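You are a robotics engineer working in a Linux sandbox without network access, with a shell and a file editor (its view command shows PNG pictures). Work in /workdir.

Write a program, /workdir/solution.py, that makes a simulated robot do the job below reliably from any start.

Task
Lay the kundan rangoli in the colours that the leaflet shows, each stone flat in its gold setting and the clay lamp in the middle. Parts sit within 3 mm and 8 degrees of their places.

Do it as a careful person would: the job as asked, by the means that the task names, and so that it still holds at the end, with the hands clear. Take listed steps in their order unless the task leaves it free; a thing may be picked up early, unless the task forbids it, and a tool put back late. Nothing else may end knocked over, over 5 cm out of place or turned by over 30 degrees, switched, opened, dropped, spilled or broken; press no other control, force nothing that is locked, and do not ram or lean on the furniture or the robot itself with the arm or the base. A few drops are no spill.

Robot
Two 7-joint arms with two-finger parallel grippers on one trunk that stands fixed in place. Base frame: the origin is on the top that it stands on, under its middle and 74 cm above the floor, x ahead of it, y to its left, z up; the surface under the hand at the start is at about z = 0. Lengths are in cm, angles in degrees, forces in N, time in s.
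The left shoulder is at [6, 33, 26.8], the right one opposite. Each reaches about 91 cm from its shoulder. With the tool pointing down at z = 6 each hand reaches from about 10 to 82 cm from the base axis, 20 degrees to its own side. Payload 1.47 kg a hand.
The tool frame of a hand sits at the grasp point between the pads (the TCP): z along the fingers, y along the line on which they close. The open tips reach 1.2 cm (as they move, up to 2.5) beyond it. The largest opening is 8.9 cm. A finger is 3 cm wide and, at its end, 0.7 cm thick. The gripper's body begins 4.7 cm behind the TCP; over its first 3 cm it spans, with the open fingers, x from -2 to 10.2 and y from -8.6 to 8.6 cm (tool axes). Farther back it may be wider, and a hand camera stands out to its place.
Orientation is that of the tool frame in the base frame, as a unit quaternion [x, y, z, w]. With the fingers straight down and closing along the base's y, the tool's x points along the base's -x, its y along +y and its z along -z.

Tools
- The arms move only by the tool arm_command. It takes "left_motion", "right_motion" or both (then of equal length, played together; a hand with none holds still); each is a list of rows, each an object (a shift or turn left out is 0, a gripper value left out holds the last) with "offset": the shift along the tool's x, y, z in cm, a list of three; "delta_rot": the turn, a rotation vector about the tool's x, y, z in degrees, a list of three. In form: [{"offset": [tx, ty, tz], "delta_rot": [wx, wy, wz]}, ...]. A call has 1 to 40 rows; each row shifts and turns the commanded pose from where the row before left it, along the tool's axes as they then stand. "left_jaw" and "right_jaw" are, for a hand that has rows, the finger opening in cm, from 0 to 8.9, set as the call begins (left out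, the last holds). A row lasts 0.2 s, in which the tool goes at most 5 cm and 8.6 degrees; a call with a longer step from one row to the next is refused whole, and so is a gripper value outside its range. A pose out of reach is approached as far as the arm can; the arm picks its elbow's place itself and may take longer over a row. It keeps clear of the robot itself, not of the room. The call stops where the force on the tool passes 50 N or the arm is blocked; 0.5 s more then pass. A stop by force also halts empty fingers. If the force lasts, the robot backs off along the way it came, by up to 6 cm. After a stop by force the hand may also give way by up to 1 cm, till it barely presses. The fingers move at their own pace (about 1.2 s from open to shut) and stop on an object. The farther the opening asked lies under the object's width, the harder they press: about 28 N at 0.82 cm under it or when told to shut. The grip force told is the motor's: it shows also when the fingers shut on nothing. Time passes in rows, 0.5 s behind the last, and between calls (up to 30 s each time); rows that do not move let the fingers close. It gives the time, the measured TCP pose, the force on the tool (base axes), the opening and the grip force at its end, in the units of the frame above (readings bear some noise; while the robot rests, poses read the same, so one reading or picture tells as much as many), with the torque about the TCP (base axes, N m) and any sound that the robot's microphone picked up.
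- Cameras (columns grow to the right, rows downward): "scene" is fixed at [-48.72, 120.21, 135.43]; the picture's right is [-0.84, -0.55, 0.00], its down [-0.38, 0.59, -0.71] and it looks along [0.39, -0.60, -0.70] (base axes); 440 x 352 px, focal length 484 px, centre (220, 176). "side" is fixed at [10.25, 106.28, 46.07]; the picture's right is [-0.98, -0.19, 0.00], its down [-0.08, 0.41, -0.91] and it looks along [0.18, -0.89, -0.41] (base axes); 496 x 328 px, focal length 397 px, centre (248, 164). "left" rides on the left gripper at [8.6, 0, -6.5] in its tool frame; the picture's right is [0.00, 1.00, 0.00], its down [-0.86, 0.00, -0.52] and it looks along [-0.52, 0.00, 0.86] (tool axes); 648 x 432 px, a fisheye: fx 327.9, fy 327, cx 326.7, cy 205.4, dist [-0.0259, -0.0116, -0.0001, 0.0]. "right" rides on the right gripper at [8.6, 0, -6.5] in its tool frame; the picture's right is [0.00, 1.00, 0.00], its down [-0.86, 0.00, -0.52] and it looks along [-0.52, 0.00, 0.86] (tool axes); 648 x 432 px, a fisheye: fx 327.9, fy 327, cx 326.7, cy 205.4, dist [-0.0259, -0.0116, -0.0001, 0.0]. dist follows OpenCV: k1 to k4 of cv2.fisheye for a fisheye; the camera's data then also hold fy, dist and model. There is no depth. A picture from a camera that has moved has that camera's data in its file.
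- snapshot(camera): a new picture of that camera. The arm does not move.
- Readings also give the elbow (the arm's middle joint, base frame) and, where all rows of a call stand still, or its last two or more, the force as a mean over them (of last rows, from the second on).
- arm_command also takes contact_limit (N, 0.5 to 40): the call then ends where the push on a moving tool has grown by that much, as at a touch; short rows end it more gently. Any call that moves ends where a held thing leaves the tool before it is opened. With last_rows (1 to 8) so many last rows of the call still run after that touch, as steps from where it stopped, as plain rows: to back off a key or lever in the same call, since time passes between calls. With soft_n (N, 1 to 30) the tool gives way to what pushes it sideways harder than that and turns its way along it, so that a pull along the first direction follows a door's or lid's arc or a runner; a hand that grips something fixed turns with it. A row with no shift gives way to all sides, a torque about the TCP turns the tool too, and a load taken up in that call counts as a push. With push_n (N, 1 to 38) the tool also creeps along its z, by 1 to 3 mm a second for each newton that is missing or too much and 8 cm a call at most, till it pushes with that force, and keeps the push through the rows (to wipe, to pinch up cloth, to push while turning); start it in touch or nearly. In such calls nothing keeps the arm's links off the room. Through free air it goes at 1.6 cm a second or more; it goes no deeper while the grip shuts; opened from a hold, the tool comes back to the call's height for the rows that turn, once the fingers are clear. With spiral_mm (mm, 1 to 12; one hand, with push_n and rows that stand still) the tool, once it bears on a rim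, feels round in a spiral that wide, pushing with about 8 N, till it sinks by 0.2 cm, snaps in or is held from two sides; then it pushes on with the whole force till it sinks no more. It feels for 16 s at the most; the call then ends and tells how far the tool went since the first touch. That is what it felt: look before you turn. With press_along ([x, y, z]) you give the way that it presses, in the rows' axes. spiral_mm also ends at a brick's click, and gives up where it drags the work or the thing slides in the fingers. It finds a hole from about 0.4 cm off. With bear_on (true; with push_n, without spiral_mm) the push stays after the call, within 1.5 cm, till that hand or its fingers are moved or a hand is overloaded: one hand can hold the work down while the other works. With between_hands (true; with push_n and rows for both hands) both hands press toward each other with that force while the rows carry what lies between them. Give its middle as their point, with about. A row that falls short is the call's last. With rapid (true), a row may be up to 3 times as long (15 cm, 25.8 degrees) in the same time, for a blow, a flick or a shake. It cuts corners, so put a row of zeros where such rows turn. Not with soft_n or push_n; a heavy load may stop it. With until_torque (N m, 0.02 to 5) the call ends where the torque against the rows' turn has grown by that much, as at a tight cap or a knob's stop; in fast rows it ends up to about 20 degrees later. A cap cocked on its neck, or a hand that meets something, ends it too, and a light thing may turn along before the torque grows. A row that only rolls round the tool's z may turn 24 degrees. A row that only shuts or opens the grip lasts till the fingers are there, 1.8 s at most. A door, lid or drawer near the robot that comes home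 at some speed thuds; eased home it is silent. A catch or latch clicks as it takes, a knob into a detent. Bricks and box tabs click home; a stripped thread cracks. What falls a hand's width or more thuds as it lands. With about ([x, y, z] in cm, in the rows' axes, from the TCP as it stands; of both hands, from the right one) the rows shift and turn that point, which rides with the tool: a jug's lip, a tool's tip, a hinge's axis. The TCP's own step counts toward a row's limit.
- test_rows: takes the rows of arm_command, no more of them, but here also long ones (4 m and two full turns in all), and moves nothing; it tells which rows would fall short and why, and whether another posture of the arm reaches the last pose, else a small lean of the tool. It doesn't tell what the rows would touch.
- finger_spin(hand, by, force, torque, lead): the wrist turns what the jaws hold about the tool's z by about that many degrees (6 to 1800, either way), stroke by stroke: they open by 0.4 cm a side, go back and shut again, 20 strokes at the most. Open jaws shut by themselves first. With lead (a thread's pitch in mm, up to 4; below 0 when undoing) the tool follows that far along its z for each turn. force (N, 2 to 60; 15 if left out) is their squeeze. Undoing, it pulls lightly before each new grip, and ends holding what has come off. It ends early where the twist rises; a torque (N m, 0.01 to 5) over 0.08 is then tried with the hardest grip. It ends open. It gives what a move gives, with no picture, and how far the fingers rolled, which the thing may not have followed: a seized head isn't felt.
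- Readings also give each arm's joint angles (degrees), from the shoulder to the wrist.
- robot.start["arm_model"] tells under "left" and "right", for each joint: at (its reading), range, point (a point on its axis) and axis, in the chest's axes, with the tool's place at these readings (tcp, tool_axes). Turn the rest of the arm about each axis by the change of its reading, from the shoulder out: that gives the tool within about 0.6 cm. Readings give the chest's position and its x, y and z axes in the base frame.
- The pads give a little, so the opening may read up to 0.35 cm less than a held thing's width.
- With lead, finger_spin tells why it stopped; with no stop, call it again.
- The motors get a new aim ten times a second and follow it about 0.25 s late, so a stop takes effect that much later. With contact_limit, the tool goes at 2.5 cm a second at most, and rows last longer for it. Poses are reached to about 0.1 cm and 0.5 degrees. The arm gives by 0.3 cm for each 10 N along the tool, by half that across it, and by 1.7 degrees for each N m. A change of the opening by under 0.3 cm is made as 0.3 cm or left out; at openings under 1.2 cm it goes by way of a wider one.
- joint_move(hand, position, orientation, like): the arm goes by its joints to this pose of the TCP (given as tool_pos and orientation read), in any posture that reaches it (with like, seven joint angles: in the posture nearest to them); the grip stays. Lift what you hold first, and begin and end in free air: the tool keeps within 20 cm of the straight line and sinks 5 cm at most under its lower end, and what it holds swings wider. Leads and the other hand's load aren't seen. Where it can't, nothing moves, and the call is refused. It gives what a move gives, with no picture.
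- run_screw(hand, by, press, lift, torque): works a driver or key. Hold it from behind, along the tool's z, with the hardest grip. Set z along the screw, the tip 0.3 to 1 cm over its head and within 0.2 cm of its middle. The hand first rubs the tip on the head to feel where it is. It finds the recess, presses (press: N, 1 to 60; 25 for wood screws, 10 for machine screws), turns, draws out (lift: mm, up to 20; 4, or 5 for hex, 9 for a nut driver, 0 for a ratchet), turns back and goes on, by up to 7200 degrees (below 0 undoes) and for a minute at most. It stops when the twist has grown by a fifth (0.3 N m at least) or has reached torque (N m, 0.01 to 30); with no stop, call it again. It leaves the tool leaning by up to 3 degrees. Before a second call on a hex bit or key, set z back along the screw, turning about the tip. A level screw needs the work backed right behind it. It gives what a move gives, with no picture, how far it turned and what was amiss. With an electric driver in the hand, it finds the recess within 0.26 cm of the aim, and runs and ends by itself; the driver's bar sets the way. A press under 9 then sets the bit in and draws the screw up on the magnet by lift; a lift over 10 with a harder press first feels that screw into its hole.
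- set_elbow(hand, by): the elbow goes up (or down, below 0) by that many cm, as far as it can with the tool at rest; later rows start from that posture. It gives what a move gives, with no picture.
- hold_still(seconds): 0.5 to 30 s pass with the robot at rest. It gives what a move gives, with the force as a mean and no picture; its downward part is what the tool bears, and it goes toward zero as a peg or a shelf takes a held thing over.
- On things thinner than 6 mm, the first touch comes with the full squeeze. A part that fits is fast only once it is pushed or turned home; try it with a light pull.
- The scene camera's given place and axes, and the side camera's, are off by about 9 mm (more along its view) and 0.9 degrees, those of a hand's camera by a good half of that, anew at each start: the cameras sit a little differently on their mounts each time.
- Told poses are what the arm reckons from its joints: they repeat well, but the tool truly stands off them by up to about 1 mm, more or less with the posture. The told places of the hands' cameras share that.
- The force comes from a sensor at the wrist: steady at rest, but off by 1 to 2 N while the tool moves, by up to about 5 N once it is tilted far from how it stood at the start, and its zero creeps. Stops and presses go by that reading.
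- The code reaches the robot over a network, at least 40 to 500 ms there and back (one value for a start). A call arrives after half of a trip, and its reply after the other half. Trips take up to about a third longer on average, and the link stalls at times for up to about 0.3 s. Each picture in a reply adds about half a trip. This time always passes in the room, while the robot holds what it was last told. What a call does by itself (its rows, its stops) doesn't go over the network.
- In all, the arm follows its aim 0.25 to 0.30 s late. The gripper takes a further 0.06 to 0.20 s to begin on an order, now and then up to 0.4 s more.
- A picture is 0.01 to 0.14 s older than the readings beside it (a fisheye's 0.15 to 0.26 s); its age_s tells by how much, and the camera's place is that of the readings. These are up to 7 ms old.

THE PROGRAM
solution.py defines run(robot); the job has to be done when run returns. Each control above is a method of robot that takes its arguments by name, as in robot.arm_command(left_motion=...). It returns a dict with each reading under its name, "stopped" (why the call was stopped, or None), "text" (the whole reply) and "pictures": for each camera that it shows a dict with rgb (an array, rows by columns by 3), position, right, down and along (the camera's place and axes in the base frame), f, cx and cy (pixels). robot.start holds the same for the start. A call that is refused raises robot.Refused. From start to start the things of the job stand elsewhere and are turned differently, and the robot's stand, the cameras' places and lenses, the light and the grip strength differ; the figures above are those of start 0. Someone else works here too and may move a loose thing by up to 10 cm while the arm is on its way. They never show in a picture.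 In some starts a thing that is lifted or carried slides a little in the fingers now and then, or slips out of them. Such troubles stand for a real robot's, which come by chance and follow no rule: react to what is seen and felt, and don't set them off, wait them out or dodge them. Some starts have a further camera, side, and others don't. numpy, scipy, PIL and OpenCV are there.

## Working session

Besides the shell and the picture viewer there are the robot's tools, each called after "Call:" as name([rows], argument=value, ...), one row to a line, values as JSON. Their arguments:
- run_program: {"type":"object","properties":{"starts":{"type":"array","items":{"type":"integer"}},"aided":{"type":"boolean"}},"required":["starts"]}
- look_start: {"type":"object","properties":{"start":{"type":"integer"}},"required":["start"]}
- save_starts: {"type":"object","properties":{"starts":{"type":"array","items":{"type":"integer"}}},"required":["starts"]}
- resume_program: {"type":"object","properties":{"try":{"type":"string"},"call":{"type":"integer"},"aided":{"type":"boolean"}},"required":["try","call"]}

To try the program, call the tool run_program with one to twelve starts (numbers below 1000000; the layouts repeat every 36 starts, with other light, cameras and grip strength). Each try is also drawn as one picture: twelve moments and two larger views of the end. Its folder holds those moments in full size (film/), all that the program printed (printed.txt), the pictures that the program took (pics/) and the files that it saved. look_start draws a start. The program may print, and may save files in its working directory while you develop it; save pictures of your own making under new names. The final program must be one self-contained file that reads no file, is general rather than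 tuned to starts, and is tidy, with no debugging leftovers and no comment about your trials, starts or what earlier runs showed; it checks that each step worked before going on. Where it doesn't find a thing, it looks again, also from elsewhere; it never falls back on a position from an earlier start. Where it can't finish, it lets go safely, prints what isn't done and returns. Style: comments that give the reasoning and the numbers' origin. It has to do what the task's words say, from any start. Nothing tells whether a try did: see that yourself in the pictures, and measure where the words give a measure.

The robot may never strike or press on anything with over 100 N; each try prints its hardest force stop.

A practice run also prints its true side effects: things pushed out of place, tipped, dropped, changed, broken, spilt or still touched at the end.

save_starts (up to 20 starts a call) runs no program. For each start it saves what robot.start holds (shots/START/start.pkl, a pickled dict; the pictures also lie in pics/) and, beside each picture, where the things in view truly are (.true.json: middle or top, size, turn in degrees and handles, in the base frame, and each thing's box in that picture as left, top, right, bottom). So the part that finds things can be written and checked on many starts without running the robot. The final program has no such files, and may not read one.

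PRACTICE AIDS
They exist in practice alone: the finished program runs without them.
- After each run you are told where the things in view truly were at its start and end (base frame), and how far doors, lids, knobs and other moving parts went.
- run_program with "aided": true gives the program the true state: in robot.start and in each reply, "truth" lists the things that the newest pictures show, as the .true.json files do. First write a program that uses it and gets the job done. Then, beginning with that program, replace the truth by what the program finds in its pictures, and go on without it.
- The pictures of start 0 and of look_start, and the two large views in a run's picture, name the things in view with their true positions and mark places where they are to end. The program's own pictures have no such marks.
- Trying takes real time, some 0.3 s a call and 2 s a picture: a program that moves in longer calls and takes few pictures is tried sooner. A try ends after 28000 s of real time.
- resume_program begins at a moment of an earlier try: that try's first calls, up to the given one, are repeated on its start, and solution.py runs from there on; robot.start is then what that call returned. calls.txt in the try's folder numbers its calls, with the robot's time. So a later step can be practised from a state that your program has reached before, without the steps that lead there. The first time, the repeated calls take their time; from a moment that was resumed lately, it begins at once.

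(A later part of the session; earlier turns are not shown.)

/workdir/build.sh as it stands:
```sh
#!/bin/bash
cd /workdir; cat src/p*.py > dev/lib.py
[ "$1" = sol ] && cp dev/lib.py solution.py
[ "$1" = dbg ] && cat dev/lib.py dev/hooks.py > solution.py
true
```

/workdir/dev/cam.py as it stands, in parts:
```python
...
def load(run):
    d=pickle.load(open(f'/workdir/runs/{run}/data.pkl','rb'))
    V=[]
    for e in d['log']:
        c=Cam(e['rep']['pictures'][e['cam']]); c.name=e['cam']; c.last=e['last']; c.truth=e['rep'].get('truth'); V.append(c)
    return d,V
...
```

View /workdir/tmp/b.png

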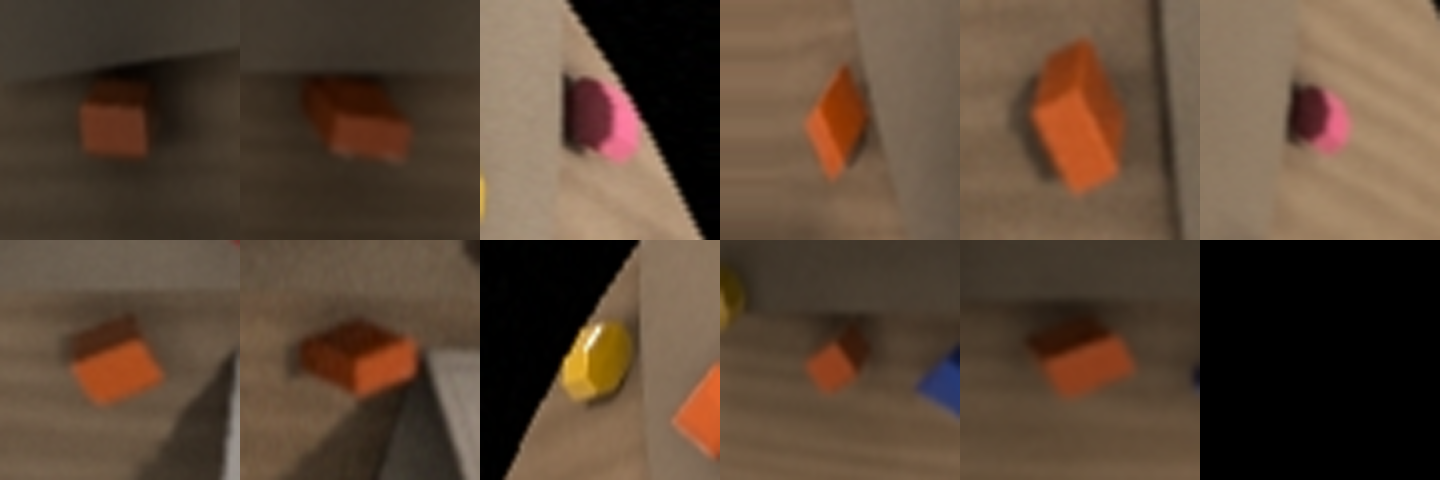

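```bash
cd /workdir
python3 - <<'E'
import json,glob,numpy as np,pickle
R={'drop stone':2.8,'diamond stone':2.3,'octagon stone':1.4,'clay lamp':2.65}; L={}
for s in range(36):
    T={}
    for f in glob.glob(f'/workdir/shots/{s}/pics/*.true.json'):
        for t in json.load(open(f))['things']: T[tuple(t['centre'])]=t
    T=list(T.values()); L[s]=T; g=sorted((round(np.hypot(*(np.array(a['centre'])-b['centre'])[:2])-R[a['name']]-R[b['name']],1)) for i,a in enumerate(T) for b in T[:i])
    print(s,len(T),[float(x) for x in g[:3]],'tilts',sorted(t['tilt'] for t in T if t['tilt']>3),end=' | ' if s%2==0 else '\n')
pickle.dump(L,open('/workdir/tmp/layouts.pkl','wb'))
E
```

```text
0 16 [1.9, 1.9, 2.9] tilts [21, 30] | 1 16 [1.3, 1.8, 2.0] tilts [12, 12]
2 16 [3.1, 3.2, 3.6] tilts [14] | 3 16 [2.3, 2.3, 3.5] tilts [26, 90]
4 16 [1.9, 2.8, 4.0] tilts [90] | 5 16 [2.7, 3.0, 3.5] tilts [30, 34]
6 16 [0.8, 2.0, 2.2] tilts [21, 22, 24] | 7 16 [2.2, 2.4, 3.3] tilts []
8 16 [2.3, 2.4, 3.0] tilts [25, 90] | 9 16 [1.8, 2.6, 3.0] tilts [90]
10 16 [2.4, 3.9, 4.1] tilts [18, 21] | 11 16 [2.3, 3.5, 4.9] tilts [90, 90]
12 16 [2.5, 4.0, 4.7] tilts [27, 90, 90] | 13 16 [3.2, 3.7, 4.4] tilts [16, 23, 90]
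14 16 [1.3, 3.3, 3.6] tilts [] | 15 16 [1.9, 2.8, 2.8] tilts [19, 28, 31]
16 16 [2.1, 2.3, 2.5] tilts [30, 39, 90] | 17 16 [2.7, 3.1, 3.4] tilts [35]
18 16 [3.7, 3.8, 4.4] tilts [14, 26] | 19 16 [3.9, 4.6, 4.7] tilts [22]
20 16 [3.7, 3.8, 4.6] tilts [] | 21 16 [1.2, 1.9, 3.3] tilts [14, 16, 90]
22 16 [1.2, 2.7, 5.3] tilts [15, 16, 19] | 23 16 [1.5, 1.5, 3.6] tilts [22, 90]
24 16 [2.3, 2.5, 3.5] tilts [19] | 25 16 [2.0, 3.3, 3.5] tilts []
26 16 [1.7, 2.7, 3.9] tilts [27, 31] | 27 16 [1.9, 2.9, 3.2] tilts [15, 29]
28 16 [1.5, 2.1, 2.2] tilts [] | 29 16 [2.7, 3.4, 3.7] tilts [180]
30 16 [2.1, 3.5, 3.9] tilts [11, 24, 28] | 31 16 [2.1, 2.6, 2.9] tilts [15, 29]
32 16 [1.5, 2.7, 3.3] tilts [26, 28] | 33 16 [2.4, 3.4, 3.7] tilts [13]
34 16 [2.1, 3.0, 3.3] tilts [17, 20, 90] | 35 16 [1.6, 1.7, 1.9] tilts [14]
```

```bash
cd /workdir; ls runs/005_start0 runs/005_start0/pics | head -30; cat runs/005_start0/pics/003_left.json | head -c 700; echo; head -12 runs/005_start0/calls.txt | cut -c1-200; du -sh runs/*; df -h . | tail -1; python3 - <<'E'
import pickle
d=pickle.load(open('/workdir/runs/005_start0/data.pkl','rb'))
e=d['log'][3]; print({k:v for k,v in e['rep']['pictures']['left'].items() if k!='rgb'}); print(e['last']['text']); print([k for k in e['last']])
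E
```

```text
runs/005_start0:
calls.txt
data.pkl
film
film.png
pics
printed.txt
solution.py

runs/005_start0/pics:
000_left.json
000_left.png
000_right.json
000_right.png
000_scene.json
000_scene.png
000_side.json
000_side.png
004_left.json
004_left.png
006_left.json
006_left.png
009_left.json
009_left.png
011_left.json
011_left.png
014_left.json
014_left.png
016_left.json
016_left.png

1 6.9 s joint_move
2 8.7 s joint_move
3 9.2 s snapshot
4 10.8 s hold_still
5 11.2 s snapshot
6 14.0 s joint_move
7 14.4 s snapshot
8 16.1 s hold_still
9 16.6 s snapshot
10 22.3 s joint_move
11 22.7 s snapshot
12 24.4 s hold_still
1.3M	runs/003_start7
33M	runs/004_start0
70M	runs/005_start0
/dev/vda        252G  1.7G   80G   3% /
{'position': array([30.56,  6.06, 20.61]), 'right': array([-0.9387,  0.3447,  0.0014]), 'down': array([0.2948, 0.8007, 0.5215]), 'along': array([ 0.1786,  0.4899, -0.8533]), 'f': 327.9, 'cx': 326.7, 'cy': 205.4, 'fy': 327.0, 'dist': array([-0.0259, -0.0116, -0.0001,  0.    ]), 'model': 'fisheye', 'age_s': 0.219}
clock: 16.1
left_tool_pos: [33.57, 14.37, 14.21]
left_orientation: [-0.572, 0.82, 0.002, 0.002]
left_wrist_force: [0.2, 0.0, 0.1]
left_mean force: [0.25, -0.08, 0.11]
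left_torque: [-0.01, 0.02, -0.01]
left_grip_width: 8.89
left_grasp_force: 0.0
left_joint angles: [40.9, -19.6, -6.7, 151.6, -3.4, 48.1, -73.4]
left_elbow: [2.69, 36.71, 56.22]
right_tool_pos: [35.01, -30.0, 24.95]
right_orientation: [-0.002, 1.0, 0.0, 0.0]
right_wrist_force: [-0.1, 0.2, 0.1]
right_mean force: [-0.02, 0.05, -0.02]
right_torque: [-0.03, -0.01, -0.01]
right_grip_width: 8.89
right_grasp_force: 0.0
right_joint angles: [-43.2, -48.5, 37.6, 144.1, 27.7, 79.2, 157.9]
right_elbow: [-5.79, -17.48, 49.29]
chest position: [0.0, 0.01, 26.8]
chest axes: [[1.0, 0.0, 0.0], [0.0, 1.0, 0.0], [0.0, 0.0, 1.0]]
['stopped', 'text', 'clock', 'left_tool_pos', 'left_orientation', 'left_wrist_force', 'left_mean force', 'left_torque', 'left_grip_width', 'left_grasp_force', 'left_joint angles', 'left_elbow', 'right_tool_pos', 'right_orientation', 'right_wrist_force', 'right_mean force', 'right_torque', 'right_grip_width', 'right_grasp_force', 'right_joint angles', 'right_elbow', 'chest position', 'chest axes']cat: runs/005_start0/pics/003_left.json: No such file or directory
```

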